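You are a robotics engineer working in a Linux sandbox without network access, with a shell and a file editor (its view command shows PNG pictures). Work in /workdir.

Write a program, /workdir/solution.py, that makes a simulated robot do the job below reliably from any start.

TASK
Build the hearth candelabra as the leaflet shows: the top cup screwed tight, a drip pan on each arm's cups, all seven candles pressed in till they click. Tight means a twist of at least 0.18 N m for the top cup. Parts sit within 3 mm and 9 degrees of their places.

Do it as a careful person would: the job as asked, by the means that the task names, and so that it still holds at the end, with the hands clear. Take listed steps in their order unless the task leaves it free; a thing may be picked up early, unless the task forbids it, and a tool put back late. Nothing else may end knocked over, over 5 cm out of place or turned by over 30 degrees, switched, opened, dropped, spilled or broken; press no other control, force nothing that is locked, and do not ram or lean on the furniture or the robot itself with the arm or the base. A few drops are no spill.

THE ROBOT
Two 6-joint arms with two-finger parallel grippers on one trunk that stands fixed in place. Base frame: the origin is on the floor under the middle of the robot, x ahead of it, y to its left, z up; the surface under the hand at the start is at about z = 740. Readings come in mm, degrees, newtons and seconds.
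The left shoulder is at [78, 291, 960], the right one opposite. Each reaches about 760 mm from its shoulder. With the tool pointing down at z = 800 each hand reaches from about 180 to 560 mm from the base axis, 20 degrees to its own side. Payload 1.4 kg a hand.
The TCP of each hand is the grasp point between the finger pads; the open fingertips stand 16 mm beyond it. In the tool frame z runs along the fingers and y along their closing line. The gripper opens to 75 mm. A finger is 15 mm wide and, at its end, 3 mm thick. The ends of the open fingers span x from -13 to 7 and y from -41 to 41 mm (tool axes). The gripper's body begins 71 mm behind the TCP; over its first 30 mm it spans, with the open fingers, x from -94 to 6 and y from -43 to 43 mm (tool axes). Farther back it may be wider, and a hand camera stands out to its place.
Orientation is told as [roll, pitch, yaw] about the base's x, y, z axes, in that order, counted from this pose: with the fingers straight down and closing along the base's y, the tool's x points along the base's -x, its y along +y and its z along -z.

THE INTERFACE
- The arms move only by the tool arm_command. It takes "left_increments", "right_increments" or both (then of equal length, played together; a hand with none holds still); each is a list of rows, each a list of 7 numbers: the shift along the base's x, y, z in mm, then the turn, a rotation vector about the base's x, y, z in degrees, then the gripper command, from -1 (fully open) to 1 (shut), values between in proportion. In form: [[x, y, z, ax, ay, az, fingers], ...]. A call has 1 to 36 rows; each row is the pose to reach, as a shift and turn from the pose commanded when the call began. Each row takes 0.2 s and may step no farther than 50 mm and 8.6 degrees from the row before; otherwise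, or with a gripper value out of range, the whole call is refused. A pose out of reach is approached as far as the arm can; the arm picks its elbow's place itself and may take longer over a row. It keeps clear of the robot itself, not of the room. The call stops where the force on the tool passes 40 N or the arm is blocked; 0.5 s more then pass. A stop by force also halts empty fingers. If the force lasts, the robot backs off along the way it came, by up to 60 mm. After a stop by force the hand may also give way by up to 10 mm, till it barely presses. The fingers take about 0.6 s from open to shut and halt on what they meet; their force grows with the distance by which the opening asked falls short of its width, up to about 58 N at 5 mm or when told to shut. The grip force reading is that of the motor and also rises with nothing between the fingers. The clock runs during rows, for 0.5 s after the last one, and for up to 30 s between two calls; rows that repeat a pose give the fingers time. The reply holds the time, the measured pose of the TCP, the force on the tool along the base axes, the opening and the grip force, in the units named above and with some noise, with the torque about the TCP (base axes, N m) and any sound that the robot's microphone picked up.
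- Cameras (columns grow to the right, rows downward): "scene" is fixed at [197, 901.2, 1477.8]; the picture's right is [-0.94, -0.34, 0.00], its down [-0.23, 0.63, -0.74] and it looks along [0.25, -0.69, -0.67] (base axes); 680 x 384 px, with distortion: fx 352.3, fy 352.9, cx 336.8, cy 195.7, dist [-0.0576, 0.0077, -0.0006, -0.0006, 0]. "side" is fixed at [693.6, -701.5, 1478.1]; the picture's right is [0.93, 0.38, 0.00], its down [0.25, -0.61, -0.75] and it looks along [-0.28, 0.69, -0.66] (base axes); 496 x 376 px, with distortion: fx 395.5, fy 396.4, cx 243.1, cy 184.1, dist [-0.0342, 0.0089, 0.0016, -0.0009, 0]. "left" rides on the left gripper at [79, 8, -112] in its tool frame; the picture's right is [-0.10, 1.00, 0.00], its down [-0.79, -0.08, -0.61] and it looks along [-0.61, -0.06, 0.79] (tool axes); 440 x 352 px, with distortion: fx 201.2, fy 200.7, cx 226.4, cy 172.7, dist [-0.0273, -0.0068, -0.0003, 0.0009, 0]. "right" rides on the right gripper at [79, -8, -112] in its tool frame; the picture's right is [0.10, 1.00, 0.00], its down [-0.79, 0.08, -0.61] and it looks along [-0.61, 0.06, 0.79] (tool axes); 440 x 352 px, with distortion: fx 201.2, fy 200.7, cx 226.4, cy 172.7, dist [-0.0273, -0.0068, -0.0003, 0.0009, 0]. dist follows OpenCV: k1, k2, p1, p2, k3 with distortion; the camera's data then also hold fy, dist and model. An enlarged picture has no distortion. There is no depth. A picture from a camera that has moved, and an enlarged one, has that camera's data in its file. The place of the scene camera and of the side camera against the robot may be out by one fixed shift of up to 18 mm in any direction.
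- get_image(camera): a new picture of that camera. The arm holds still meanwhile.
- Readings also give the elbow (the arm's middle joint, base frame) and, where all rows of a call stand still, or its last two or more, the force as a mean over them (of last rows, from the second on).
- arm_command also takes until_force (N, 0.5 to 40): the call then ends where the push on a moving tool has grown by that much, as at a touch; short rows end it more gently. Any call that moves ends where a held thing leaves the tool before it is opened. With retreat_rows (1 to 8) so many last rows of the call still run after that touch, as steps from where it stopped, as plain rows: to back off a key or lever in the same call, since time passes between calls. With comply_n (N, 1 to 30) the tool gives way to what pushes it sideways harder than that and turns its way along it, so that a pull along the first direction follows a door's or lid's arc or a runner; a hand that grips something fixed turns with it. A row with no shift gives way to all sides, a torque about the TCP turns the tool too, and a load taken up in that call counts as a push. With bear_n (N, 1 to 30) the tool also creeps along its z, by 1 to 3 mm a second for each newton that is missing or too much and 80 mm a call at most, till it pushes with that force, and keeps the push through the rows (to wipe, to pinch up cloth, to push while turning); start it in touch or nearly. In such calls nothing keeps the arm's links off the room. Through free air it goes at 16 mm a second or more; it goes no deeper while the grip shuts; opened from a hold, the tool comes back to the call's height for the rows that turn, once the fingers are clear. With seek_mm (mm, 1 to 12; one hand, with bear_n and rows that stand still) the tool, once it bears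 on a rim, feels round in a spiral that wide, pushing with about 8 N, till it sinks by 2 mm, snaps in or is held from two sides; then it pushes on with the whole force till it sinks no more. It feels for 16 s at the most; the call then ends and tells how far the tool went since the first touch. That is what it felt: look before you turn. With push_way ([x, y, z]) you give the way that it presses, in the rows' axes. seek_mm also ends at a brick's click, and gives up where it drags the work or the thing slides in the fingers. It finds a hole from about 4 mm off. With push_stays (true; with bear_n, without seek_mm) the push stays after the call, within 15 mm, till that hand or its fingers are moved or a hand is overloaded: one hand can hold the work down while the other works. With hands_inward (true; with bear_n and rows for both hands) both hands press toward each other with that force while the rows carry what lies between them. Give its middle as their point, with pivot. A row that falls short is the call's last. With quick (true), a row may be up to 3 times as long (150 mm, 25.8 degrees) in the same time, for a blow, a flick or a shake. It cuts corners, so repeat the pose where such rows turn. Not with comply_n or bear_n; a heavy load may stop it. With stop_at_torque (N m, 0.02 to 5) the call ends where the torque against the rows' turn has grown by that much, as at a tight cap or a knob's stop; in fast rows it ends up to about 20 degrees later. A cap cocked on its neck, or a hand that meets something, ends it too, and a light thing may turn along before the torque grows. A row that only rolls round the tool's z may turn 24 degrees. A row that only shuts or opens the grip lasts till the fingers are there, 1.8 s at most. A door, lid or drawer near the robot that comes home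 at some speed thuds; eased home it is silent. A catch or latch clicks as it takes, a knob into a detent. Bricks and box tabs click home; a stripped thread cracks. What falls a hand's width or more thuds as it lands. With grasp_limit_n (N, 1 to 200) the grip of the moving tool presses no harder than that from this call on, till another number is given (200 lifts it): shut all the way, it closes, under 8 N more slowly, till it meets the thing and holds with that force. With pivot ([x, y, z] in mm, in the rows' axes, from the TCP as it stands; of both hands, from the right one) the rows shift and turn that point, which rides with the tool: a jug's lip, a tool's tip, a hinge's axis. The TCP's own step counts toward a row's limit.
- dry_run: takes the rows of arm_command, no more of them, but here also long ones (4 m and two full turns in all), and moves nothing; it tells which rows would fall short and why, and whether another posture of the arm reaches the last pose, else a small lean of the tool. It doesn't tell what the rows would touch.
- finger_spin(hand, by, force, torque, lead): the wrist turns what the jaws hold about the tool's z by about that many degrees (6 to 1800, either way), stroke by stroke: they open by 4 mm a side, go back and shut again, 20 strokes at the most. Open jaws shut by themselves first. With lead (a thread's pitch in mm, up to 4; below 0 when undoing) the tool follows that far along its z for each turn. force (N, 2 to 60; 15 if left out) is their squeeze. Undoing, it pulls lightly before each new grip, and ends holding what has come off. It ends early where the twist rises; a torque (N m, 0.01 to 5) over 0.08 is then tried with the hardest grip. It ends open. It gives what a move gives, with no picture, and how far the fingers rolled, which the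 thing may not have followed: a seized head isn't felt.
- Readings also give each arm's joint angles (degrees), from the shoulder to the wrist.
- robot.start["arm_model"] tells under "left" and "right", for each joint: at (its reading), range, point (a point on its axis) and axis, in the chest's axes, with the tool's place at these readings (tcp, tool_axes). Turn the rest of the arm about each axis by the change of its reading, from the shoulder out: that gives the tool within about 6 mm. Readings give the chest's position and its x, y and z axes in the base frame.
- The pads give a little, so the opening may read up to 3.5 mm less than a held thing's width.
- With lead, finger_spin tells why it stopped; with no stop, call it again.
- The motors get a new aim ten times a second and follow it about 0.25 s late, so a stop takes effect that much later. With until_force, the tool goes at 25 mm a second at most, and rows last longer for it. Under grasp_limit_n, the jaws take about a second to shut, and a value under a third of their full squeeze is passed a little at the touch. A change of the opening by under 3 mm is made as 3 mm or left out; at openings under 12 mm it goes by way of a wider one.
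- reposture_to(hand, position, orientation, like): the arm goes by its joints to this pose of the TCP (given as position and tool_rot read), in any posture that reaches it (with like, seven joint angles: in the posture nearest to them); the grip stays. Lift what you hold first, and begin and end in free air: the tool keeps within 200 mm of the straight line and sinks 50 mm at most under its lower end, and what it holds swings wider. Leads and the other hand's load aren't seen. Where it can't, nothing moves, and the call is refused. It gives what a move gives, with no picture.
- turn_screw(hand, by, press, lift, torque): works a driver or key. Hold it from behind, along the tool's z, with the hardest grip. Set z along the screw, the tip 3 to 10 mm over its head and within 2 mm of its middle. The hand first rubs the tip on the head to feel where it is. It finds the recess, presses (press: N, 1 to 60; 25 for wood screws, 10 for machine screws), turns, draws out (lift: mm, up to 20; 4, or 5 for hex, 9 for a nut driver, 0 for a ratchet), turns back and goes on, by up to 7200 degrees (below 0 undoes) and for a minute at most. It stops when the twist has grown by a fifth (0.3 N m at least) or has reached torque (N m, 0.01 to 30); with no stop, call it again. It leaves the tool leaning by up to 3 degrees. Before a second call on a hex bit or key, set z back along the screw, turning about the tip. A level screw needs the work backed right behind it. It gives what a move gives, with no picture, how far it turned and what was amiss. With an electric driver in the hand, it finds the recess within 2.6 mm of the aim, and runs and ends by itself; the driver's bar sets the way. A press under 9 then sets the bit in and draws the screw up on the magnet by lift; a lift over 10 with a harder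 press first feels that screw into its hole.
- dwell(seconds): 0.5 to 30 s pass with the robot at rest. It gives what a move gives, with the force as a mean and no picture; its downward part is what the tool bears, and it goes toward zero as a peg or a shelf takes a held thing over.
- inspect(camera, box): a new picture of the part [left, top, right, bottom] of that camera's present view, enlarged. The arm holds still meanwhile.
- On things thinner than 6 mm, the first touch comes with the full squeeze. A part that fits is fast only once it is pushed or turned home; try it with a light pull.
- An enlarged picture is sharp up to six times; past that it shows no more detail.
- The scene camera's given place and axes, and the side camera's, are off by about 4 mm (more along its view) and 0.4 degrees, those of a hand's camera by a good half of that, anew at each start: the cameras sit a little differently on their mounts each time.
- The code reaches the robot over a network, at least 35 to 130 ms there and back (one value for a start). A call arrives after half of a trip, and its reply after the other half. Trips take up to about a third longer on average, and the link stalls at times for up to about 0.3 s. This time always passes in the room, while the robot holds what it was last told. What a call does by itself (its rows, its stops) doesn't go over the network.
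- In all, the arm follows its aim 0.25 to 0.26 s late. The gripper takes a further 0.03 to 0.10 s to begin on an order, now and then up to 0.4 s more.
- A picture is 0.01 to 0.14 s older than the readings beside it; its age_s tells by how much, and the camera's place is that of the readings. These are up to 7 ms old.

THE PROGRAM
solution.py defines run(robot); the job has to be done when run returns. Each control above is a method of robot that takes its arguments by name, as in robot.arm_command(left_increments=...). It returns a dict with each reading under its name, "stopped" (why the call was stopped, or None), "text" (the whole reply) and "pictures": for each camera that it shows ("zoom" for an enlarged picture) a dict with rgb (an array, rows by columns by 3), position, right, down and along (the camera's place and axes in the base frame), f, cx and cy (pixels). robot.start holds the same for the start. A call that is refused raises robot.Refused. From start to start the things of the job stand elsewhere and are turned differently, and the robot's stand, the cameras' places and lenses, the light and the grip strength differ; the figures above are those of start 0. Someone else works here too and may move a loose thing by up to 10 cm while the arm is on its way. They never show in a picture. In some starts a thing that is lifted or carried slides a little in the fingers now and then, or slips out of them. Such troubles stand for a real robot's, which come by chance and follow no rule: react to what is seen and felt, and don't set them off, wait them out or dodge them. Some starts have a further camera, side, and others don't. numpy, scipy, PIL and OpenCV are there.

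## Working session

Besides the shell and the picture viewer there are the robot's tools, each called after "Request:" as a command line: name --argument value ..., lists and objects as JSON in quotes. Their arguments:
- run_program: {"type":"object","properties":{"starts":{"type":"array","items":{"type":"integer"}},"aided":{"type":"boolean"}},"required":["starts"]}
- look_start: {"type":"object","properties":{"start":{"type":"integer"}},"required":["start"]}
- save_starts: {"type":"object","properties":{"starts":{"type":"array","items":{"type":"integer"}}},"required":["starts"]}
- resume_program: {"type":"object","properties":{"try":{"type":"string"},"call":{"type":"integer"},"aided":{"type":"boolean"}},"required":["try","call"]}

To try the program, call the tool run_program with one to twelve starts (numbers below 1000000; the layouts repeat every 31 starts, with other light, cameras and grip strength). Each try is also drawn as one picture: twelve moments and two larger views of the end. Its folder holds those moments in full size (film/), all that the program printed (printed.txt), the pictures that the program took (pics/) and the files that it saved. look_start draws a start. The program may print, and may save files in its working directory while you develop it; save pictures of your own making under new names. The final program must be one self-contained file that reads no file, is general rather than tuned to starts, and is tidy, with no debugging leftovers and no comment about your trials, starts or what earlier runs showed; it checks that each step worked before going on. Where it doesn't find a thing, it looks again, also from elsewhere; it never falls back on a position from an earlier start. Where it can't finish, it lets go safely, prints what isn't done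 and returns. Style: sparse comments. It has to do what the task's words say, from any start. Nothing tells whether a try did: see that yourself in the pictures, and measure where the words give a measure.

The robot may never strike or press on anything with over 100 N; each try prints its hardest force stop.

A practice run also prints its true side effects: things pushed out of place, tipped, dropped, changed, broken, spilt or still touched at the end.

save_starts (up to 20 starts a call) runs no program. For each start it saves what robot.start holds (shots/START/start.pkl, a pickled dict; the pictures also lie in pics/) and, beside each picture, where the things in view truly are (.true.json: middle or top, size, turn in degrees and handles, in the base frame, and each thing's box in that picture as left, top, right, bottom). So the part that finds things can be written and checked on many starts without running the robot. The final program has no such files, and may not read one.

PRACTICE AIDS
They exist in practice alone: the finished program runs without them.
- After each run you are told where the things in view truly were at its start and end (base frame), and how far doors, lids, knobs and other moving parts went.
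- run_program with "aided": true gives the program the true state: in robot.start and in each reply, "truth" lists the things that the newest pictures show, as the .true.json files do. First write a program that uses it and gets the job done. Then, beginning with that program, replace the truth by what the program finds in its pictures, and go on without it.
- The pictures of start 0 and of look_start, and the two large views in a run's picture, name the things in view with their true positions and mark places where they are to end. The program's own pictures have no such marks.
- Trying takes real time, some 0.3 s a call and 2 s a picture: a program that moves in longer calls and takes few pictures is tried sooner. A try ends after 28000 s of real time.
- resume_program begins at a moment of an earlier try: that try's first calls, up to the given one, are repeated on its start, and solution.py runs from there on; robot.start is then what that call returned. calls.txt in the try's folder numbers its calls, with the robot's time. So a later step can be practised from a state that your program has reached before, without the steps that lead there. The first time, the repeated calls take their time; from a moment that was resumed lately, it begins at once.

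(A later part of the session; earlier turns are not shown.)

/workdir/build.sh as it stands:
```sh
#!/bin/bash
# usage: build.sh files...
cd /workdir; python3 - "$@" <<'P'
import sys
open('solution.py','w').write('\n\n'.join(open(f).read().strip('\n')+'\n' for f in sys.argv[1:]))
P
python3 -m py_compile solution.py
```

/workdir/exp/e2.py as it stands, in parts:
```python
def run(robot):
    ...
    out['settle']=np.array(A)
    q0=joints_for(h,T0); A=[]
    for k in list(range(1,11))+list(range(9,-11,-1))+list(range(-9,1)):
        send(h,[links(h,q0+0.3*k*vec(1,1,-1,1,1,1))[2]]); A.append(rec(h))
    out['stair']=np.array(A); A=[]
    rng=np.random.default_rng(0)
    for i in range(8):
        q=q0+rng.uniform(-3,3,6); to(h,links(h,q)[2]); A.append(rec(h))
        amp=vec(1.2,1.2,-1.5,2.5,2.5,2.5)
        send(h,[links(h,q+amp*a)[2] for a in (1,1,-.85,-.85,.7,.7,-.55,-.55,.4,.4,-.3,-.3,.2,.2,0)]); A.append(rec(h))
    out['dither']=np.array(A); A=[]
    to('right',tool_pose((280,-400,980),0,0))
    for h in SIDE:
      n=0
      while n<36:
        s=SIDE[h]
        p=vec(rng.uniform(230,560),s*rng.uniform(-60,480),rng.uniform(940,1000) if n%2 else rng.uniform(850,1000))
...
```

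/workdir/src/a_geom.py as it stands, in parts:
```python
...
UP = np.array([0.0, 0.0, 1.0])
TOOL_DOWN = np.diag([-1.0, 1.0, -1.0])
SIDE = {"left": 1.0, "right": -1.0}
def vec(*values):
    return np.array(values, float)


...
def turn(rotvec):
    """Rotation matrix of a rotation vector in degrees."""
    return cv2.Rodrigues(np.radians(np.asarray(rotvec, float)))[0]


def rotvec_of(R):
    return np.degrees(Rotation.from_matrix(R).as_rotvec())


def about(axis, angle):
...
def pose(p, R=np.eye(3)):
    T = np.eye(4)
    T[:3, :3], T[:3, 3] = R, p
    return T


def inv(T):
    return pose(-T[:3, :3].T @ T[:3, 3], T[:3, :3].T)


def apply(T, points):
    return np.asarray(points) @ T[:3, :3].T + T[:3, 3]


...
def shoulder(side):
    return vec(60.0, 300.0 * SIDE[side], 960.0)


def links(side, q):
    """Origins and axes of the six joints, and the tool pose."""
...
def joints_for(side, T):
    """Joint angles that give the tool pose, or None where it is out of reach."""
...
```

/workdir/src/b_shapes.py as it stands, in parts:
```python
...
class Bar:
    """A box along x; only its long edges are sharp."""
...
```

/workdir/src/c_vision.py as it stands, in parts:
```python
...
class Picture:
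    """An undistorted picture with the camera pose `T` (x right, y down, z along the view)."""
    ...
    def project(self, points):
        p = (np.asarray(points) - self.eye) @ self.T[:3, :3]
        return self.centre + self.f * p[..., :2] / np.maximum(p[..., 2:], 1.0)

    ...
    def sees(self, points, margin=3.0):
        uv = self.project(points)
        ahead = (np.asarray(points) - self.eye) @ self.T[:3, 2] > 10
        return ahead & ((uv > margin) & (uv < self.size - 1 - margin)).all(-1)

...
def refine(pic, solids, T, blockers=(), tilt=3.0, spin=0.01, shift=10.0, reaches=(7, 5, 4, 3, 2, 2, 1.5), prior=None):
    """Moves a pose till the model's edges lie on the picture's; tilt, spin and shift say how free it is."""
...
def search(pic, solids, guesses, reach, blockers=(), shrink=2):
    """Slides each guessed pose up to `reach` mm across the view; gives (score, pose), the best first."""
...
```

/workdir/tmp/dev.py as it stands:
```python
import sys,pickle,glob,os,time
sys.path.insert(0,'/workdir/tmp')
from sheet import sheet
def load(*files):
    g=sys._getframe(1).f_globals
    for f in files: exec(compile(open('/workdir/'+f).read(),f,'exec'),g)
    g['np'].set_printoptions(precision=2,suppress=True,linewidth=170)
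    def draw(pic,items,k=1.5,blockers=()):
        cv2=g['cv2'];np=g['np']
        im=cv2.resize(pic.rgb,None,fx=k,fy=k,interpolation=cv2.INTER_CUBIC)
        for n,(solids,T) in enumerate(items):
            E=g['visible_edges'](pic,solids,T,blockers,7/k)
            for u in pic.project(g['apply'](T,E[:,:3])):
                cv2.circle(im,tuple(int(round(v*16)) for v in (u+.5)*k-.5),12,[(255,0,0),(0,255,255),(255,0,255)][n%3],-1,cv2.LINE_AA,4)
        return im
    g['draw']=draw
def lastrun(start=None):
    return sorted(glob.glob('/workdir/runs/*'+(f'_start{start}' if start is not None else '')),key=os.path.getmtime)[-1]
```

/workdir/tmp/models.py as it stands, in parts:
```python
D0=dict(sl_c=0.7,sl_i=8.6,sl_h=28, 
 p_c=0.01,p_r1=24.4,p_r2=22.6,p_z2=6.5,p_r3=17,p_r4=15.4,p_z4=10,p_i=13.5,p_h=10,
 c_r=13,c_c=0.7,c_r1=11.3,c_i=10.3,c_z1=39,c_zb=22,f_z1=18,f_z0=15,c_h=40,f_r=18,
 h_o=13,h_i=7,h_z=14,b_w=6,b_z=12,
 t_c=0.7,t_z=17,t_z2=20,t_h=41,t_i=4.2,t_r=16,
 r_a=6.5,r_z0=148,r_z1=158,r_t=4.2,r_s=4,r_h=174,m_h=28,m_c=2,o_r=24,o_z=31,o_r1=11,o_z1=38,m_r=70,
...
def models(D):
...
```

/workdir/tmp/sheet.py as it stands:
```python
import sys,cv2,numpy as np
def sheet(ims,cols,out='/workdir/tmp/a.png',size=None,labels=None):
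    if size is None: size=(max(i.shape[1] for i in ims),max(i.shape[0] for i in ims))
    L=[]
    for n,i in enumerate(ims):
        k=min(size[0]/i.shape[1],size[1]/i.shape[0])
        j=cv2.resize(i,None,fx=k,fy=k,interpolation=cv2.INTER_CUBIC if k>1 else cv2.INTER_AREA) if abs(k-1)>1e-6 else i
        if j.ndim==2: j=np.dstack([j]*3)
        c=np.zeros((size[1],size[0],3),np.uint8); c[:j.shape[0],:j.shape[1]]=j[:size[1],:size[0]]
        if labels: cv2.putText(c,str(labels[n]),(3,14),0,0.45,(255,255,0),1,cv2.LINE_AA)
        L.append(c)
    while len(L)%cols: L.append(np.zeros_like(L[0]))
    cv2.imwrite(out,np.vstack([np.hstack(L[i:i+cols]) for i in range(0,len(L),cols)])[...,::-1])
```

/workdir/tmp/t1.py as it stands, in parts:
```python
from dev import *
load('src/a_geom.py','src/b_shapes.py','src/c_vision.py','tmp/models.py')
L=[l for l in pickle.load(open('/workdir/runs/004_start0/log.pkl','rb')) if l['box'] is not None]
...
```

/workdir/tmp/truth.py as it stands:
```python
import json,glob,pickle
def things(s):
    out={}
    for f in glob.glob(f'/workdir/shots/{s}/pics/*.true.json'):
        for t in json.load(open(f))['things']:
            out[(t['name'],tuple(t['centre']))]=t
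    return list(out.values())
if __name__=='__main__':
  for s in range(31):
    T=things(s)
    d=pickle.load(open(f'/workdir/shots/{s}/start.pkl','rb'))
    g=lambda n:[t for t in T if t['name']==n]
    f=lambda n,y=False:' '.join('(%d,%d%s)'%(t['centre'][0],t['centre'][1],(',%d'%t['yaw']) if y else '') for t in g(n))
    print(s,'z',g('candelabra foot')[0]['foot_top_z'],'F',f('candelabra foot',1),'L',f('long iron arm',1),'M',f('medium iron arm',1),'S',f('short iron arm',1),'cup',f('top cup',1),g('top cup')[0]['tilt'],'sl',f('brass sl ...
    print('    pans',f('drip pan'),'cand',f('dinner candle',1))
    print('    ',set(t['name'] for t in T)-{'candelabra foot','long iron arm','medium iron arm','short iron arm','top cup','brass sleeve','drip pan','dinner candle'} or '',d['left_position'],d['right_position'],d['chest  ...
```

Request:
run_program --starts '[0,31]'

```text
start 0: the program crashed; ended at 43 s after 48 calls; force stops 0; side effects: none; picture: runs/005_start0/film.png
truly, at the start (base frame, mm): candelabra foot middle [483.0, 116.0, 827.0], turned 91.0 degrees; brass sleeve middle [242.0, 247.0, 754.0], turned 20.0 degrees; long iron arm middle [515.0, 433.0, 760.0], turned 0.0 degrees; brass sleeve middle [450.0, 263.0, 754.0], turned 71.0 degrees; medium iron arm middle [473.0, 339.0, 760.0], turned 1.0 degrees; brass sleeve middle [359.0, 53.0, 754.0], turned 158.0 degrees; short iron arm middle [344.0, 578.0, 760.0], turned 23.0 degrees; drip pan middle [281.0, 10.0, 745.0], turned 154.0 degrees; drip pan middle [430.0, -53.0, 745.0], turned 163.0 degrees; drip pan middle [343.0, -252.0, 745.0], turned 151.0 degrees; drip pan middle [391.0, 239.0, 745.0], turned 92.0 degrees; drip pan middle [356.0, -400.0, 745.0], turned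 13.0 degrees; drip pan middle [542.0, -8.0, 745.0], turned -50.0 degrees; top cup middle [325.0, 203.0, 756.0], turned -78.0 degrees; dinner candle middle [490.0, -135.0, 794.0], turned -94.0 degrees; dinner candle middle [486.0, -187.0, 794.0], turned -94.0 degrees
truly, at the end (base frame, mm): candelabra foot middle [483.0, 116.0, 827.0], turned 91.0 degrees; brass sleeve middle [242.0, 247.0, 754.0], turned 20.0 degrees; long iron arm middle [515.0, 433.0, 760.0], turned 0.0 degrees; brass sleeve middle [450.0, 263.0, 754.0], turned 71.0 degrees; medium iron arm middle [473.0, 339.0, 760.0], turned 1.0 degrees; brass sleeve middle [359.0, 53.0, 754.0], turned 158.0 degrees; short iron arm middle [344.0, 578.0, 760.0], turned 23.0 degrees; drip pan middle [281.0, 10.0, 745.0], turned 154.0 degrees; drip pan middle [430.0, -53.0, 745.0], turned 163.0 degrees; drip pan middle [343.0, -252.0, 745.0], turned 151.0 degrees; drip pan middle [391.0, 239.0, 745.0], turned 92.0 degrees; drip pan middle [356.0, -400.0, 745.0], turned 13.0 degrees; drip pan middle [542.0, -8.0, 745.0], turned -50.0 degrees; top cup middle [325.0, 203.0, 756.0], turned -78.0 degrees; dinner candle middle [490.0, -135.0, 794.0], turned -94.0 degrees; dinner candle middle [486.0, -187.0, 794.0], turned -94.0 degrees
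Traceback (most recent call last):
  File "solution.py", line 188, in run
    send(h,[links(h,q+amp*a)[2] for a in (1,1,-.85,-.85,.7,.7,-.55,-.55,.4,.4,-.3,-.3,.2,.2,0)]); A.append(rec(h))
    ~~~~^^^^^^^^^^^^^^^^^^^^^^^^^^^^^^^^^^^^^^^^^^^^^^^^^^^^^^^^^^^^^^^^^^^^^^^^^^^^^^^^^^^^^^^^
  File "solution.py", line 171, in send
    x.cmd(h,rows,**k); Tc[h]=Ts[-1]
    ~~~~~^^^^^^^^^^^^
  File "solution.py", line 143, in cmd
    s.last=s.r.arm_command(**{h+'_increments':[[float(v) for v in r] for r in rows]},**k)
           ~~~~~~~~~~~~~~~^^^^^^^^^^^^^^^^^^^^^^^^^^^^^^^^^^^^^^^^^^^^^^^^^^^^^^^^^^^^^^^
Refused: row 3 steps farther than a row can; nothing moved

start 31: the program crashed; ended at 40 s after 48 calls; force stops 0; side effects: none; picture: runs/005_start31/film.png
truly, at the start (base frame, mm): candelabra foot middle [483.0, 116.0, 827.0], turned 91.0 degrees; brass sleeve middle [242.0, 247.0, 754.0], turned 20.0 degrees; long iron arm middle [515.0, 433.0, 760.0], turned 0.0 degrees; brass sleeve middle [450.0, 263.0, 754.0], turned 71.0 degrees; medium iron arm middle [473.0, 339.0, 760.0], turned 1.0 degrees; brass sleeve middle [359.0, 53.0, 754.0], turned 158.0 degrees; short iron arm middle [344.0, 578.0, 760.0], turned 23.0 degrees; drip pan middle [281.0, 10.0, 745.0], turned 154.0 degrees; drip pan middle [430.0, -53.0, 745.0], turned 163.0 degrees; drip pan middle [343.0, -252.0, 745.0], turned 151.0 degrees; drip pan middle [391.0, 239.0, 745.0], turned 92.0 degrees; drip pan middle [356.0, -400.0, 745.0], turned 13.0 degrees; drip pan middle [542.0, -8.0, 745.0], turned -50.0 degrees; top cup middle [325.0, 203.0, 756.0], turned -78.0 degrees; dinner candle middle [490.0, -135.0, 794.0], turned -94.0 degrees; dinner candle middle [486.0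, -187.0, 794.0], turned -94.0 degrees
truly, at the end (base frame, mm): candelabra foot middle [483.0, 116.0, 827.0], turned 91.0 degrees; brass sleeve middle [242.0, 247.0, 754.0], turned 20.0 degrees; long iron arm middle [515.0, 433.0, 760.0], turned 0.0 degrees; brass sleeve middle [450.0, 263.0, 754.0], turned 71.0 degrees; medium iron arm middle [473.0, 339.0, 760.0], turned 1.0 degrees; brass sleeve middle [359.0, 53.0, 754.0], turned 158.0 degrees; short iron arm middle [344.0, 578.0, 760.0], turned 23.0 degrees; drip pan middle [281.0, 10.0, 745.0], turned 154.0 degrees; drip pan middle [430.0, -53.0, 745.0], turned 163.0 degrees; drip pan middle [343.0, -252.0, 745.0], turned 151.0 degrees; drip pan middle [391.0, 239.0, 745.0], turned 92.0 degrees; drip pan middle [356.0, -400.0, 745.0], turned 13.0 degrees; drip pan middle [542.0, -8.0, 745.0], turned -50.0 degrees; top cup middle [325.0, 203.0, 756.0], turned -78.0 degrees; dinner candle middle [490.0, -135.0, 794.0], turned -94.0 degrees; dinner candle middle [486.0, -187.0, 794.0], turned -94.0 degrees
Traceback (most recent call last):
  File "solution.py", line 188, in run
    send(h,[links(h,q+amp*a)[2] for a in (1,1,-.85,-.85,.7,.7,-.55,-.55,.4,.4,-.3,-.3,.2,.2,0)]); A.append(rec(h))
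    ~~~~^^^^^^^^^^^^^^^^^^^^^^^^^^^^^^^^^^^^^^^^^^^^^^^^^^^^^^^^^^^^^^^^^^^^^^^^^^^^^^^^^^^^^^^^
  File "solution.py", line 171, in send
    x.cmd(h,rows,**k); Tc[h]=Ts[-1]
    ~~~~~^^^^^^^^^^^^
  File "solution.py", line 143, in cmd
    s.last=s.r.arm_command(**{h+'_increments':[[float(v) for v in r] for r in rows]},**k)
           ~~~~~~~~~~~~~~~^^^^^^^^^^^^^^^^^^^^^^^^^^^^^^^^^^^^^^^^^^^^^^^^^^^^^^^^^^^^^^^
Refused: row 3 steps farther than a row can; nothing moved
```

```bash
cd /workdir; ls runs; python3 -c "
import pickle,numpy as np,glob
np.set_printoptions(precision=2,suppress=True,linewidth=170)
o=pickle.load(open(glob.glob('runs/*_start0/out.pkl')[-1],'rb'))
for k in o:
    A=o[k]; print(k); print(np.c_[A[:,6:12]-A[:,:6],A[:,12:19]][::2 if k=='stair' else 1])
"
```

```text
003_start9
004_start0
005_start0
005_start31Traceback (most recent call last):
  File "<string>", line 4, in <module>
    o=pickle.load(open(glob.glob('runs/*_start0/out.pkl')[-1],'rb'))
                       ~~~~~~~~~~~~~~~~~~~~~~~~~~~~~~~~~~^^^^
IndexError: list index out of range
```

```bash
cd /workdir; sed -i 's/amp=vec(1.2,1.2,-1.5,2.5,2.5,2.5)/amp=vec(1.0,1.0,-1.2,2.0,2.0,2.0)/' exp/e2.py; ./build.sh src/a_geom.py exp/e0_base.py exp/e2.py
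```

```text
(no output)
```

Request:
run_program --starts '[0,31]' --aided true

```text
start 0: the program ran to its end; ended at 512 s after 402 calls; force stops 0; side effects: none; picture: runs/006_start0/film.png
truly, at the start (base frame, mm): candelabra foot middle [483.0, 116.0, 827.0], turned 91.0 degrees; brass sleeve middle [242.0, 247.0, 754.0], turned 20.0 degrees; long iron arm middle [515.0, 433.0, 760.0], turned 0.0 degrees; brass sleeve middle [450.0, 263.0, 754.0], turned 71.0 degrees; medium iron arm middle [473.0, 339.0, 760.0], turned 1.0 degrees; brass sleeve middle [359.0, 53.0, 754.0], turned 158.0 degrees; short iron arm middle [344.0, 578.0, 760.0], turned 23.0 degrees; drip pan middle [281.0, 10.0, 745.0], turned 154.0 degrees; drip pan middle [430.0, -53.0, 745.0], turned 163.0 degrees; drip pan middle [343.0, -252.0, 745.0], turned 151.0 degrees; drip pan middle [391.0, 239.0, 745.0], turned 92.0 degrees; drip pan middle [356.0, -400.0, 745.0], turned 13.0 degrees; drip pan middle [542.0, -8.0, 745.0], turned -50.0 degrees; top cup middle [325.0, 203.0, 756.0], turned -78.0 degrees; dinner candle middle [490.0, -135.0, 794.0], turned -94.0 degrees; dinner candle middle [486.0, -187.0, 794.0], turned -94.0 degrees
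truly, at the end (base frame, mm): candelabra foot middle [483.0, 116.0, 827.0], turned 91.0 degrees; brass sleeve middle [242.0, 247.0, 754.0], turned 20.0 degrees; long iron arm middle [515.0, 433.0, 760.0], turned 0.0 degrees; brass sleeve middle [450.0, 263.0, 754.0], turned 71.0 degrees; medium iron arm middle [473.0, 339.0, 760.0], turned 1.0 degrees; brass sleeve middle [359.0, 53.0, 754.0], turned 158.0 degrees; short iron arm middle [344.0, 578.0, 760.0], turned 23.0 degrees; drip pan middle [281.0, 10.0, 745.0], turned 154.0 degrees; drip pan middle [430.0, -53.0, 745.0], turned 163.0 degrees; drip pan middle [343.0, -252.0, 745.0], turned 151.0 degrees; drip pan middle [391.0, 239.0, 745.0], turned 92.0 degrees; drip pan middle [356.0, -400.0, 745.0], turned 13.0 degrees; drip pan middle [542.0, -8.0, 745.0], turned -50.0 degrees; top cup middle [325.0, 203.0, 756.0], turned -78.0 degrees; dinner candle middle [490.0, -135.0, 794.0], turned -94.0 degrees; dinner candle middle [486.0, -187.0, 794.0], turned -94.0 degrees

start 31: the program ran to its end; ended at 471 s after 402 calls; force stops 0; side effects: none; picture: runs/006_start31/film.png
truly, at the start (base frame, mm): candelabra foot middle [483.0, 116.0, 827.0], turned 91.0 degrees; brass sleeve middle [242.0, 247.0, 754.0], turned 20.0 degrees; long iron arm middle [515.0, 433.0, 760.0], turned 0.0 degrees; brass sleeve middle [450.0, 263.0, 754.0], turned 71.0 degrees; medium iron arm middle [473.0, 339.0, 760.0], turned 1.0 degrees; brass sleeve middle [359.0, 53.0, 754.0], turned 158.0 degrees; short iron arm middle [344.0, 578.0, 760.0], turned 23.0 degrees; drip pan middle [281.0, 10.0, 745.0], turned 154.0 degrees; drip pan middle [430.0, -53.0, 745.0], turned 163.0 degrees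; drip pan middle [343.0, -252.0, 745.0], turned 151.0 degrees; drip pan middle [391.0, 239.0, 745.0], turned 92.0 degrees; drip pan middle [356.0, -400.0, 745.0], turned 13.0 degrees; drip pan middle [542.0, -8.0, 745.0], turned -50.0 degrees; top cup middle [325.0, 203.0, 756.0], turned -78.0 degrees; dinner candle middle [490.0, -135.0, 794.0], turned -94.0 degrees; dinner candle middle [486.0, -187.0, 794.0], turned -94.0 degrees
truly, at the end (base frame, mm): candelabra foot middle [483.0, 116.0, 827.0], turned 91.0 degrees; brass sleeve middle [242.0, 247.0, 754.0], turned 20.0 degrees; long iron arm middle [515.0, 433.0, 760.0], turned 0.0 degrees; brass sleeve middle [450.0, 263.0, 754.0], turned 71.0 degrees; medium iron arm middle [473.0, 339.0, 760.0], turned 1.0 degrees; brass sleeve middle [359.0, 53.0, 754.0], turned 158.0 degrees; short iron arm middle [344.0, 578.0, 760.0], turned 23.0 degrees; drip pan middle [281.0, 10.0, 745.0], turned 154.0 degrees; drip pan middle [430.0, -53.0, 745.0], turned 163.0 degrees; drip pan middle [343.0, -252.0, 745.0], turned 151.0 degrees; drip pan middle [391.0, 239.0, 745.0], turned 92.0 degrees; drip pan middle [356.0, -400.0, 745.0], turned 13.0 degrees; drip pan middle [542.0, -8.0, 745.0], turned -50.0 degrees; top cup middle [325.0, 203.0, 756.0], turned -78.0 degrees; dinner candle middle [490.0, -135.0, 794.0], turned -94.0 degrees; dinner candle middle [486.0, -187.0, 794.0], turned -94.0 degrees
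```

```bash
cd /workdir; ls runs; python3 -c "
import pickle,numpy as np,glob
np.set_printoptions(precision=2,suppress=True,linewidth=170)
o=pickle.load(open(glob.glob('runs/*_start0/out.pkl')[-1],'rb'))
for k in o:
    A=o[k]; print(k); print(np.c_[A[:,6:12]-A[:,:6],A[:,12:19]][::2 if k=='stair' else 1])
"
```

```text
003_start9
004_start0
005_start0
005_start31
006_start0
006_start31
settle
[[-0.22 -1.44  1.04  2.49  1.2   1.9  -2.    1.1   0.    0.06  0.04  0.05  1.6 ]
 [-0.21 -1.41  0.99  1.69  1.08  0.66 -3.6   0.1  -1.1   0.07  0.05  0.02  2.7 ]
 [-0.17 -1.36  0.91  1.72  0.96  0.61 -2.5   1.3  -0.6   0.08 -0.01  0.05  3.9 ]
 [-0.16 -1.34  0.88  1.73  0.96  0.61 -2.4   1.2  -0.7   0.05  0.04  0.04  5.  ]
 [-0.15 -1.32  0.84  1.76  0.96  0.6  -2.2   0.    0.    0.06  0.05  0.05  6.1 ]
 [-0.14 -1.39  0.94  1.62  0.95  0.59 -1.3   1.7  -0.5   0.07  0.02  0.03  7.3 ]]
stair
[[-0.43 -1.18  1.07  1.48  0.79  0.37 -2.2   1.5  -0.5   0.04  0.03  0.    8.1 ]
 [-0.39 -1.45  1.52  0.9   0.21 -0.18 -3.    0.9   0.    0.04  0.04 -0.02  9.8 ]
 [-0.47 -1.39  1.6   0.26 -0.26 -0.7  -2.7   1.8   0.1   0.03  0.02 -0.07 11.5 ]
 [-0.3  -1.04  1.26 -0.25 -0.79 -0.79 -3.5   1.3  -0.9  -0.01  0.03 -0.01 13.4 ]
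 [-0.29 -1.35  1.53 -0.79 -1.28 -0.74 -2.5   1.3  -1.4  -0.06 -0.02 -0.04 15.1 ]
 [-0.09 -0.77  0.93 -0.87 -1.03 -0.26 -1.9   1.1  -0.8  -0.03 -0.02 -0.04 16.8 ]
 [ 0.23 -0.2   0.29 -0.19 -0.46  0.22 -0.5   1.2  -0.7  -0.04  0.01  0.02 18.5 ]
 [ 0.34  0.32 -0.2   0.27  0.    0.72  0.5   0.3  -0.4  -0.05 -0.01  0.04 20.3 ]
 [ 0.51  0.91 -0.76  0.83  0.49  0.68  2.2  -0.4   0.7   0.02  0.04  0.03 22.  ]
 [ 0.43  1.44 -1.26  1.4   1.    0.69  2.3  -1.    1.6   0.03 -0.02  0.   23.7 ]
 [ 0.44  1.7  -1.33  1.8   1.18  0.62  4.1  -1.1   0.4   0.01  0.01  0.04 25.4 ]
 [ 0.52  1.88 -1.47  1.98  1.08  0.67  3.2  -1.5   0.6   0.03  0.04  0.06 27.  ]
 [ 0.44  1.96 -1.35  1.8   1.26  0.69  2.7  -1.1   0.5   0.07  0.02  0.02 28.7 ]
 [ 0.33  1.48 -0.7   1.26  1.27  0.66  3.3  -2.1   1.7   0.05  0.05  0.06 30.5 ]
 [ 0.39  1.93 -1.34  1.59  1.28  0.84  2.9  -2.3   0.6   0.07  0.01  0.01 32.2 ]
 [ 0.07  1.45 -0.82  1.19  0.78  0.4   2.9  -1.    1.3   0.04  0.01  0.02 34.  ]
 [-0.31  0.82 -0.17  0.57  0.31 -0.12  0.7  -0.7  -0.3   0.02 -0.04 -0.01 35.7 ]
 [-0.44  0.39  0.21  0.1  -0.2  -0.51 -0.1   0.2  -1.1  -0.01 -0.02 -0.05 37.4 ]
 [-0.13 -0.21  0.79 -0.48 -0.76 -0.75 -1.8   0.5  -0.8  -0.02 -0.04 -0.04 39.  ]
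 [-0.44 -0.79  1.01 -1.04 -1.22 -0.67 -2.5   0.6  -2.3  -0.04 -0.08 -0.03 40.8 ]]
dither
[[-0.34  0.31  1.42  1.29 -1.42 -0.85 -1.3   1.2  -1.    0.    0.07 -0.1  42.7 ]
 [-0.04  0.29  0.01  0.53 -0.04 -0.04 -0.7  -0.3   0.4   0.03  0.04  0.   46.4 ]
 [-0.   -1.05 -0.62 -1.42  0.13  1.13  1.1  -0.5   0.5  -0.02 -0.03 -0.02 47.5 ]
 [ 0.15 -0.26 -0.1  -0.07 -0.04 -0.13 -0.9   0.2   0.4   0.02  0.01  0.01 51.1 ]
 [-0.19  1.83 -1.17  2.02 -0.33 -0.86  2.2  -0.4   0.3   0.02  0.04 -0.04 52.3 ]
 [ 0.08  1.18 -0.54  0.65 -0.02 -0.15  2.3  -0.9   0.6   0.04  0.02  0.02 55.9 ]
 [ 0.25 -1.08  1.64  1.03  0.78 -0.51 -2.5   1.6  -0.9   0.04  0.   -0.02 57.  ]
 [-0.06 -0.34  0.2   0.67  0.15  0.15 -0.4   0.3  -0.1   0.02  0.03 -0.01 60.6 ]
 [-0.4  -0.14 -1.1  -1.45  0.18  0.02  1.1  -0.9   1.5   0.   -0.08 -0.01 61.6 ]
 [ 0.04 -0.05 -0.52  0.18 -0.08 -0.02 -0.4  -0.2   0.5  -0.02 -0.02 -0.02 65.4 ]
 [-0.38 -0.07  1.03  1.33  0.79  1.18 -0.7   1.   -1.1   0.02  0.03  0.04 66.4 ]
 [-0.02 -0.01  0.25  0.47 -0.01  0.02 -0.1   0.5  -0.1  -0.01  0.03  0.02 70.  ]
 [ 0.64 -0.97 -0.89  2.07 -0.29 -0.1   0.7   0.    0.8   0.02  0.07  0.01 71.1 ]
 [-0.   -0.16 -0.29  0.54  0.02 -0.05  0.   -0.3   0.9   0.   -0.01  0.   74.7 ]
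 [-0.4   1.46  0.93 -1.69  1.3  -0.73 -1.1  -0.3  -1.8   0.02 -0.06 -0.02 75.8 ]
 [ 0.07  1.03  0.39 -0.1   0.15 -0.03  0.2  -0.4  -0.5   0.01 -0.02 -0.02 79.4 ]]
```

```bash
cd /workdir; cat > tmp/t2.py <<'E'
from dev import *
load('src/a_geom.py','src/b_shapes.py','src/c_vision.py','tmp/models.py')
for run in ('006_start0','006_start31'):
    o=pickle.load(open(f'/workdir/runs/{run}/out.pkl','rb'))
    A=np.r_[o['stair'],o['dither']]; tau=[]
    for a in A:
        O,Z,T=links('left',a[6:12]); tau.append(np.cross(Z,(T[:3,3]-O)/1000)@a[12:15]+Z@a[15:18])
    tau=np.array(tau); e=np.radians(A[:,6:12]-A[:,:6])
    for j in range(6):
        c=np.polyfit(e[:,j],tau[:,j],1); print(j,c,np.std(np.polyval(c,e[:,j])-tau[:,j]).round(3),np.degrees([e[:40,j].min(),e[:40,j].max()]))
    if run.endswith('31'): print((o['stair'][:,6:12]-o['stair'][0,6:12])[12:32].T)
    print('joint reading - ik',np.std(A[:,[20,22,23]]-A[:,7:10],0))
from truth import things
class Placed:
    def __init__(s,solid,T): s.s=solid;s.T=T;s.I=inv(T)
    def contains(s,p): return s.s.contains(apply(s.I,p))
    def bounds(s):
        c=apply(s.T,np.array(list(itertools.product(*zip(*s.s.bounds()))))); return c.min(0),c.max(0)
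    def edges(s,eye,step): return [np.c_[apply(s.T,e[:,:3]),e[:,3:]@s.T[:3,:3].T] for e in s.s.edges(apply(s.I,eye),step)]
M=models(D0); W=[]
for t in things(0):
    T=pose((*t['centre'][:2],740),about('z',t['yaw']))
    n={'brass sleeve':'sleeve','drip pan':'pan','candelabra foot':'foot'}.get(t['name'])
    if n: W+=[Placed(s,T) for s in M[n]]
    if 'arm' in t['name']:
        r=t['size'][0]/2-18
        W+=[Placed(s,T@pose((k*r,0,0))) for s in M['armcup'] for k in(-1,1)]+[Placed(M['hub'][0],T)]+[Placed(Bar(a,b,6,0,10),T) for a,b in((13,r-18),(18-r,-13))]
res={}
for run in ('006_start0','006_start31'):
  L=pickle.load(open(f'/workdir/runs/{run}/log.pkl','rb')); out=[];ims=[]
  for l in L:
    pic=Picture(l['pic'])
    Ws=[w for w in W if pic.sees(sum(w.bounds())/2,-20) and pic.project(sum(w.bounds())/2)[1]<150]
    if len(Ws)<4: continue
    g=[pose(pic.eye-turn(pic.T[:3,2]*a)@pic.eye,turn(pic.T[:3,2]*a)) for a in(-4,-2,0,2,4)]
    S=search(pic,Ws,g,35,shrink=1)
    if not S: continue
    f=refine(pic,Ws,S[0][1],tilt=5,spin=5,shift=30,reaches=(6,5,4,3,2,2,1.5,1.5))
    out.append(dict(side=l['cam'],tag=l['tag'],read=pic.T,true=inv(f.T)@pic.T,fit=f.__dict__,state=l['state'],cmd=l['cmd']))
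    if len(ims)<6: ims.append(draw(pic,[(Ws,f.T)]))
  res[run]=out
  print(np.array([o['fit']['support'] for o in out]))
pickle.dump(res,open('cam.pkl','wb')); sheet(ims[:2],2)
E
cd tmp; python3 t2.py
```

```text
0 [8.7  0.04] 0.16 [-0.58  0.57]
1 [-11.23   0.11] 0.295 [-1.45  1.96]
2 [47.43 -0.  ] 0.268 [-1.52  1.6 ]
3 [-18.26   0.16] 0.508 [-1.4   2.09]
4 [2.05 0.02] 0.068 [-1.32  1.38]
5 [ 1.58 -0.01] 0.026 [-0.79  0.94]
joint reading - ik [0.04 0.06 0.06]
0 [17.07  0.  ] 0.185 [-0.52  0.54]
1 [-12.2    0.04] 0.26 [-1.44  1.92]
2 [50.43 -0.17] 0.285 [-1.2   1.66]
3 [-20.16   0.11] 0.455 [-1.64  1.71]
4 [3.79 0.  ] 0.085 [-1.39  1.53]
5 [1.1 0. ] 0.032 [-0.94  0.97]
[[ 2.11  1.99  1.73  1.41  0.95  0.82  0.5   0.16  0.04 -0.36 -0.5  -1.04 -1.22 -1.64 -1.83 -2.29 -2.68 -2.66 -2.59 -2.61]
 [ 2.49  2.5   2.46  2.45  2.46  2.45  2.35  2.36  2.21  2.03  1.63  1.56  0.69  0.75  0.42  0.31  0.06 -0.2  -0.38 -0.41]
 [-2.51 -2.53 -2.53 -2.47 -2.46 -2.51 -2.   -1.83 -1.37 -1.27 -1.03 -0.96  0.04 -0.01  0.25  0.36  0.52  0.87  1.11  1.11]
 [ 0.29  0.29  0.32  0.27  0.24  0.3   0.19  0.21 -0.1  -0.3  -0.44 -0.63 -1.46 -1.66 -1.87 -2.06 -2.26 -2.48 -2.74 -2.71]
 [ 2.66  2.67  2.53  2.5   2.53  2.48  2.33  2.35  1.67  1.33  1.08  0.91  0.68  0.51 -0.05 -0.14 -0.33 -1.06 -1.1  -1.  ]
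 [ 2.54  2.57  2.43  2.36  1.85  1.68  1.22  0.98  0.71  0.34 -0.09 -0.25 -0.53 -0.7  -1.08 -1.31 -1.49 -2.07 -2.13 -2.11]]
joint reading - ik [0.05 0.06 0.06]
[0.71 0.71 0.69 0.73 0.69 0.71 0.64 0.67 0.67 0.66 0.74 0.61 0.64 0.64 0.65 0.66 0.83 0.73 0.81 0.68 0.67 0.63 0.65 0.7  0.72 0.67 0.79 0.74 0.67 0.68 0.7  0.68 0.71
 0.77 0.77 0.72 0.74 0.68 0.67 0.68 0.65 0.69 0.8  0.68 0.65 0.63 0.64 0.71 0.71 0.74 0.67 0.71 0.68 0.57 0.54 0.64 0.68 0.69 0.51 0.74 0.74 0.68 0.7  0.54 0.62 0.67
 0.57 0.61 0.62 0.68]
[0.7  0.68 0.71 0.74 0.73 0.71 0.67 0.69 0.66 0.66 0.76 0.71 0.66 0.64 0.66 0.66 0.83 0.76 0.8  0.68 0.67 0.66 0.67 0.74 0.72 0.69 0.81 0.75 0.67 0.69 0.7  0.68 0.7
 0.77 0.76 0.73 0.72 0.68 0.69 0.7  0.69 0.71 0.8  0.68 0.66 0.64 0.66 0.74 0.7  0.77 0.55 0.72 0.76 0.59 0.53 0.69 0.68 0.65 0.48 0.74 0.58 0.61 0.58 0.49 0.55 0.61]
```

View /workdir/tmp/a.png

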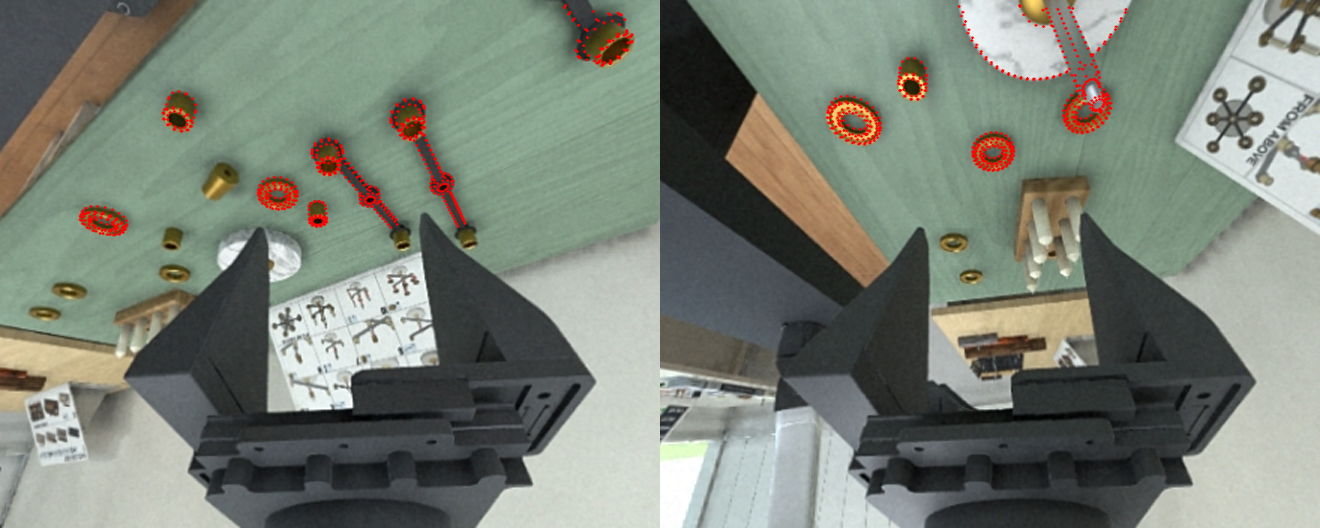

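```bash
cd /workdir; cat > tmp/t3.py <<'E'
from dev import *
load('src/a_geom.py')
res=pickle.load(open('cam.pkl','rb'))
def Tof(st,h): return pose(st[h+'_position'], Rotation.from_euler('xyz', st[h+'_tool_rot'], degrees=True).as_matrix()@TOOL_DOWN)
def gravity(h,q):
    O,Z,T=links(h,q); 
    ms=[(1.3,(O[1]+O[2])/2,1),(1.0,(O[2]+O[3])/2,2),(.45,(O[3]+O[4])/2,3),(.4,apply(T,vec(-44,0,-150)),4),(.6,apply(T,vec(-40,0,-85)),5)]
    return np.array([sum(m*9.81*np.cross((p-O[j])/1000,-UP)@Z[j] for m,p,k in ms if k>=j) for j in range(6)])
for run,out in res.items():
  for h in SIDE:
    D=[o for o in out if o['side']==h and o['fit']['support']>.6]
    X=np.array([inv(Tof(o['state'],h))@o['read'] for o in D]); 
    if run.endswith('0'): print(X.mean(0)[:3].T.ravel().round(4).tolist(),X.std(0)[:3,3])
    rows=[]
    for o in D:
        q=joints_for(h,Tof(o['state'],h)); O,Z,T=links(h,q); f=o['fit']; E=f['T']; piv=f['pivot']
        # world->apparent: apparent = E*world ; camera error moves apparent by -(J dq)
        y=-np.r_[apply(E,piv)-piv,rotvec_of(E[:3,:3])]
        J=np.r_[np.radians(np.cross(Z,piv-O)).T,Z.T]; C=o['read']
        H=np.c_[np.r_[C[:3,:3],np.zeros((3,3))],np.r_[np.radians(np.cross(C[:3,:3].T,piv-C[:3,3])).T,C[:3,:3]]]
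        off=joints_for(h,o['cmd'])-q
        Wt=np.linalg.cholesky(np.linalg.inv(np.linalg.inv(f['information'])+np.diag([.3,.3,.3,.05,.05,.05])**2)).T
        rows.append((y,J,H,gravity(h,q),np.clip(off/vec(.4,1.6,1.4,1.6,1.2,.7),-1,1),Wt,q))
    for name,fn in [('offs',lambda J,g,s,q:J),('+grav',lambda J,g,s,q:np.c_[J,J*g]),('+grav+dir',lambda J,g,s,q:np.c_[J,J*g,J*s]),('+grav+sgn',lambda J,g,s,q:np.c_[J,J*g,J*np.tanh(g/.05)]),('+grav+scale',lambda J,g,s,q:np.c_[J,J*g,J*(q-vec(0,20,100,50,0,0))/100]),
        ('all',lambda J,g,s,q:np.c_[J,J*g,J*s,J*np.tanh(g/.05),J*(q-vec(0,20,100,50,0,0))/100])]:
        A=[np.c_[H,fn(J,g,s,q)] for y,J,H,g,s,Wt,q in rows]; n=A[0].shape[1]
        P=np.diag(1/np.r_[3,3,3,.3,.3,.3,np.full(n-6,3.)])
        AA=np.vstack([r[5]@a for a,r in zip(A,rows)]+[P]); b=np.concatenate([r[5]@r[0] for r in rows]+[np.zeros(n)])
        x=np.linalg.lstsq(AA,b,rcond=None)[0]; R=np.array([r[0]-a@x for a,r in zip(A,rows)])
        print(run[4:],h,len(D),name,'rms',R.std(0),'chi',np.std(AA@x-b).round(2))
        if name=='all': print(x.reshape(-1,6))
E
cd tmp; python3 t3.py
```

```text
[-0.0967, 0.9953, -0.0001, -0.7877, -0.0766, -0.6113, -0.6084, -0.059, 0.7914, 80.0868, 7.3614, -112.5631] [0.51 0.87 0.25]
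start0 left 47 offs rms [1.47 2.13 1.45 0.54 0.59 0.23] chi 3.87
start0 left 47 +grav rms [1.22 2.22 1.16 0.51 0.55 0.22] chi 3.38
start0 left 47 +grav+dir rms [1.21 2.01 1.13 0.55 0.59 0.2 ] chi 3.04
start0 left 47 +grav+sgn rms [1.27 2.18 1.16 0.51 0.55 0.22] chi 3.33
start0 left 47 +grav+scale rms [0.97 1.64 1.14 0.46 0.54 0.33] chi 2.86
start0 left 47 all rms [0.99 1.42 1.13 0.47 0.56 0.29] chi 2.52
[[ 1.96  1.12 -0.54 -0.34  0.12 -0.28]
 [ 0.29  0.9  -0.59 -2.61 -0.55 -0.57]
 [ 0.   -0.43  0.61  0.15  3.83 -0.07]
 [-0.11 -0.1  -0.12 -0.1  -0.14 -0.21]
 [ 0.    0.9  -0.59  0.02 -0.1  -1.38]
 [ 0.88  7.98  0.12  0.32  1.3   0.04]]
[0.0982, 0.9952, -0.0004, -0.7873, 0.0775, -0.6116, -0.6087, 0.0603, 0.7911, 79.446, -8.0976, -112.2571] [0.61 0.41 0.18]
start0 right 18 offs rms [2.02 3.46 2.16 1.06 0.92 0.45] chi 4.32
start0 right 18 +grav rms [1.71 3.51 2.05 1.08 0.85 0.43] chi 3.97
start0 right 18 +grav+dir rms [1.78 3.36 1.75 0.99 0.88 0.45] chi 3.72
start0 right 18 +grav+sgn rms [1.34 3.23 1.87 1.06 0.83 0.41] chi 3.66
start0 right 18 +grav+scale rms [1.28 2.2  1.88 1.   0.9  0.47] chi 3.11
start0 right 18 all rms [0.93 1.55 1.45 0.86 0.93 0.36] chi 2.23
[[ 5.04  0.11  4.49  0.34 -0.33 -0.38]
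 [-0.31  0.21 -1.48  3.29  0.81  4.11]
 [-0.    0.06  0.23 -1.24  0.14 -0.48]
 [-0.09 -0.23  0.01 -0.12 -0.19  0.12]
 [ 0.    0.21 -1.48  0.32 -0.39 -9.64]
 [-2.24 -4.02 -2.05 -2.05 -4.52 -0.49]]
start31 left 47 offs rms [1.3  2.58 1.67 0.54 0.53 0.24] chi 4.28
start31 left 47 +grav rms [0.92 2.69 1.16 0.5  0.53 0.23] chi 3.75
start31 left 47 +grav+dir rms [1.05 2.37 1.12 0.54 0.55 0.23] chi 3.31
start31 left 47 +grav+sgn rms [1.01 2.62 1.16 0.5  0.52 0.23] chi 3.67
start31 left 47 +grav+scale rms [0.85 1.73 1.09 0.45 0.56 0.38] chi 2.96
start31 left 47 all rms [0.89 1.49 1.09 0.46 0.54 0.33] chi 2.57
[[ 0.78 -0.75  0.46 -0.4  -0.18  0.12]
 [ 0.1  -0.19  0.54 -2.99 -0.69  0.15]
 [ 0.   -0.19  0.31  0.16  3.33 -0.11]
 [-0.15 -0.1  -0.11 -0.05 -0.14 -0.22]
 [-0.   -0.19  0.54  0.08 -0.06 -2.07]
 [ 1.11  5.57  0.58  0.6   1.01  0.08]]
start31 right 11 offs rms [1.61 2.89 2.54 0.84 0.57 0.34] chi 3.81
start31 right 11 +grav rms [1.39 2.93 2.18 0.78 0.5  0.31] chi 3.51
start31 right 11 +grav+dir rms [1.14 2.35 2.03 0.69 0.53 0.36] chi 2.8
start31 right 11 +grav+sgn rms [1.38 2.88 2.2  0.77 0.51 0.3 ] chi 3.37
start31 right 11 +grav+scale rms [1.25 1.67 2.1  0.8  0.4  0.48] chi 2.77
start31 right 11 all rms [0.96 1.05 1.83 0.64 0.5  0.36] chi 1.82
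[[ 2.94 -0.74  2.96 -0.7  -0.46 -0.51]
 [-0.49  1.53 -3.42  3.1   1.33  4.39]
 [ 0.   -0.04  0.72  0.78  3.34 -0.31]
 [-0.18 -0.07  0.2  -0.19 -0.24  0.4 ]
 [-0.    1.53 -3.42  0.42 -0.24 -6.11]
 [-2.24 -0.71 -0.2   2.17 -0.79 -0.62]]
```

```bash
cd /workdir; cat > tmp/t3.py <<'E'
from dev import *
load('src/a_geom.py')
res=pickle.load(open('cam.pkl','rb'))
def Tof(st,h): return pose(st[h+'_position'], Rotation.from_euler('xyz', st[h+'_tool_rot'], degrees=True).as_matrix()@TOOL_DOWN)
def gravity(h,q):
    O,Z,T=links(h,q); 
    ms=[(1.3,(O[1]+O[2])/2,1),(1.0,(O[2]+O[3])/2,2),(.45,(O[3]+O[4])/2,3),(.4,apply(T,vec(-44,0,-150)),4),(.6,apply(T,vec(-40,0,-85)),5)]
    return np.array([sum(m*9.81*np.cross((p-O[j])/1000,-UP)@Z[j] for m,p,k in ms if k>=j) for j in range(6)])
for run,out in res.items():
  d=pickle.load(open(f'/workdir/shots/0/start.pkl','rb'))
  for h in ['left']:
    p=d['pictures'][h]; X=inv(Tof(d,h))@pose(p['position'],np.array([p['right'],p['down'],p['along']]).T)
    D=[o for o in out if o['side']==h and o['fit']['support']>.6]
    if run.endswith('31'): X=np.median([inv(Tof(o['state'],h))@o['read'] for o in D],0)
    print(X[:3].T.ravel().round(4))
    rows=[]
    for o in D:
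        q=joints_for(h,o['read']@inv(X)); O,Z,T=links(h,q); f=o['fit']; E=f['T']; piv=f['pivot']
        y=-np.r_[apply(E,piv)-piv,rotvec_of(E[:3,:3])]
        J=np.r_[np.radians(np.cross(Z,piv-O)).T,Z.T]; C=o['read']
        fr=lambda C:np.c_[np.r_[C[:3,:3],np.zeros((3,3))],np.r_[np.radians(np.cross(C[:3,:3].T,piv-C[:3,3])).T,C[:3,:3]]]
        off=joints_for(h,o['cmd'])-q
        cov=np.linalg.inv(f['information'])*4+np.diag([.3,.3,.3,.05,.05,.05])**2
        Wt=np.linalg.cholesky(np.linalg.inv(cov)).T
        g=gravity(h,q); s=np.clip(off/vec(.4,1.6,1.4,1.6,1.2,.7),-1,1); r=np.radians(q)
        rows.append((y,dict(H=fr(C),off=J,grav=J*g,dir=J*s,sgn=J*np.tanh(g/.05),base=fr(pose(shoulder(h))),sc=J*(r-np.radians(vec(0,20,100,50,0,0))),sin=J*np.sin(r),cos=J*np.cos(r),sin2=J*np.sin(2*r),cos2=J*np.cos(2*r)),Wt,q,g))
    def tr(keys,show=False):
        A=[np.hstack([r[1][k] for k in keys]) for r in rows]; n=A[0].shape[1]
        P=np.diag(1/np.r_[3,3,3,.3,.3,.3,np.full(n-6,3.)])
        AA=np.vstack([r[2]@a for a,r in zip(A,rows)]+[P]); b=np.concatenate([r[2]@r[0] for r in rows]+[np.zeros(n)])
        x=np.linalg.lstsq(AA,b,rcond=None)[0]; R=np.array([r[0]-a@x for a,r in zip(A,rows)])
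        print(keys[2:],'rms',R.std(0),'chi',np.std(AA@x-b).round(2))
        if show: print(x.reshape(-1,6))
        return R
    B=['H','off','grav','dir']
    for k in ([],['base'],['sc'],['sin','cos'],['sin2','cos2']): tr(B+k)
    R=tr(B+['base','sc'],1)
    if run.endswith('0'): print(np.c_[R,[r[3] for r in rows]][:14])
E
cd tmp; python3 t3.py
```

```text
[  -0.1     1.      0.     -0.79   -0.08   -0.61   -0.61   -0.06    0.79   80.26    6.87 -112.73]
['grav', 'dir'] rms [1.2  1.91 1.15 0.59 0.61 0.2 ] chi 2.02
['grav', 'dir', 'base'] rms [0.6  1.3  1.05 0.41 0.51 0.18] chi 1.39
['grav', 'dir', 'sc'] rms [0.94 1.42 1.16 0.48 0.56 0.31] chi 1.67
['grav', 'dir', 'sin', 'cos'] rms [0.9  1.42 1.16 0.49 0.56 0.31] chi 1.64
['grav', 'dir', 'sin2', 'cos2'] rms [0.96 1.44 1.14 0.49 0.57 0.3 ] chi 1.67
['grav', 'dir', 'base', 'sc'] rms [0.55 1.28 1.1  0.41 0.51 0.19] chi 1.34
[[ 1.95  0.87  0.5  -0.29  0.03 -0.03]
 [ 0.06  0.25 -0.38 -1.91 -0.72 -0.12]
 [ 0.   -0.01  0.03  0.12 -0.37 -0.88]
 [-0.18  0.02 -0.04 -0.07 -0.17 -0.13]
 [-7.98  2.58 -0.33  0.11 -0.34  0.06]
 [-0.26  0.34 -0.08 -0.52 -0.85 -0.04]]
[[ -0.22  -1.19   0.27   0.26   0.31  -0.14  26.86 -16.04 119.63  64.38 -14.15 -52.74]
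 [ -0.18  -0.36   0.15   0.04  -0.23  -0.11 -26.24  25.32  72.57  70.14 -18.28 -59.97]
 [ -0.3   -0.91  -1.4   -0.28   0.01  -0.12 -13.32  15.58  89.43  65.62  -4.29 -16.81]
 [  0.34  -0.33   0.46   0.3    0.31  -0.17  10.41   3.55  97.47  76.52  -2.32 -40.41]
 [  0.24  -0.45   0.9   -0.29   0.27   0.02  27.23  23.55 102.38  49.71   2.99  42.4 ]
 [  0.36   0.14  -0.5   -0.13  -0.39   0.11  16.08  15.86  93.67  52.69  -5.64 -17.91]
 [  0.32   0.03   0.61   0.16  -0.64  -0.02  16.11  14.19  95.81  52.8   -5.57 -17.73]
 [  0.52   0.16   0.27   0.04  -0.47   0.01  15.41  15.28  94.49  49.94  -7.82 -18.84]
 [  0.34   0.57   1.91   0.67   0.7   -0.4  -49.14  36.81  58.93  76.4   -7.16 -42.49]
 [  0.02  -0.4   -0.39   0.48   0.15   0.19  -7.5   18.13  91.38  72.25   2.66  90.3 ]
 [  0.11   1.24   1.45  -0.4   -1.21   0.13  36.49  23.58  83.59  78.65 -15.88  68.18]
 [ -0.22  -0.78   3.33  -0.15   1.66   0.3   13.28  30.3   70.04  67.14   9.37  40.73]
 [ -0.38   0.28   0.11   0.22  -0.16   0.1    8.27   8.66  94.13  60.74  -0.43  -3.87]
 [  0.22   0.21  -0.36  -0.1   -0.13   0.16  -7.55  25.05  70.34  67.83   0.68   5.74]]
[  -0.1     1.     -0.     -0.79   -0.08   -0.61   -0.61   -0.06    0.79   78.47    8.52 -112.31]
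['grav', 'dir'] rms [1.19 2.44 1.17 0.58 0.56 0.22] chi 2.4
['grav', 'dir', 'base'] rms [0.59 1.23 0.95 0.39 0.45 0.2 ] chi 1.35
['grav', 'dir', 'sc'] rms [0.93 1.46 1.13 0.46 0.55 0.38] chi 1.72
['grav', 'dir', 'sin', 'cos'] rms [0.94 1.42 1.1  0.48 0.55 0.37] chi 1.67
['grav', 'dir', 'sin2', 'cos2'] rms [0.98 1.46 1.07 0.47 0.56 0.36] chi 1.69
['grav', 'dir', 'base', 'sc'] rms [0.55 1.22 0.97 0.39 0.44 0.21] chi 1.32
[[  0.15  -1.07   2.29  -0.24  -0.06  -0.05]
 [  0.04   0.06  -0.4   -1.86  -0.77  -0.03]
 [  0.     0.01   0.03   0.07   1.32  -0.7 ]
 [ -0.15   0.03  -0.03  -0.05  -0.17  -0.15]
 [-10.17   0.61  -0.81   0.07  -0.33   0.04]
 [ -0.19   0.12  -0.09  -0.51   0.05  -0.03]]
```

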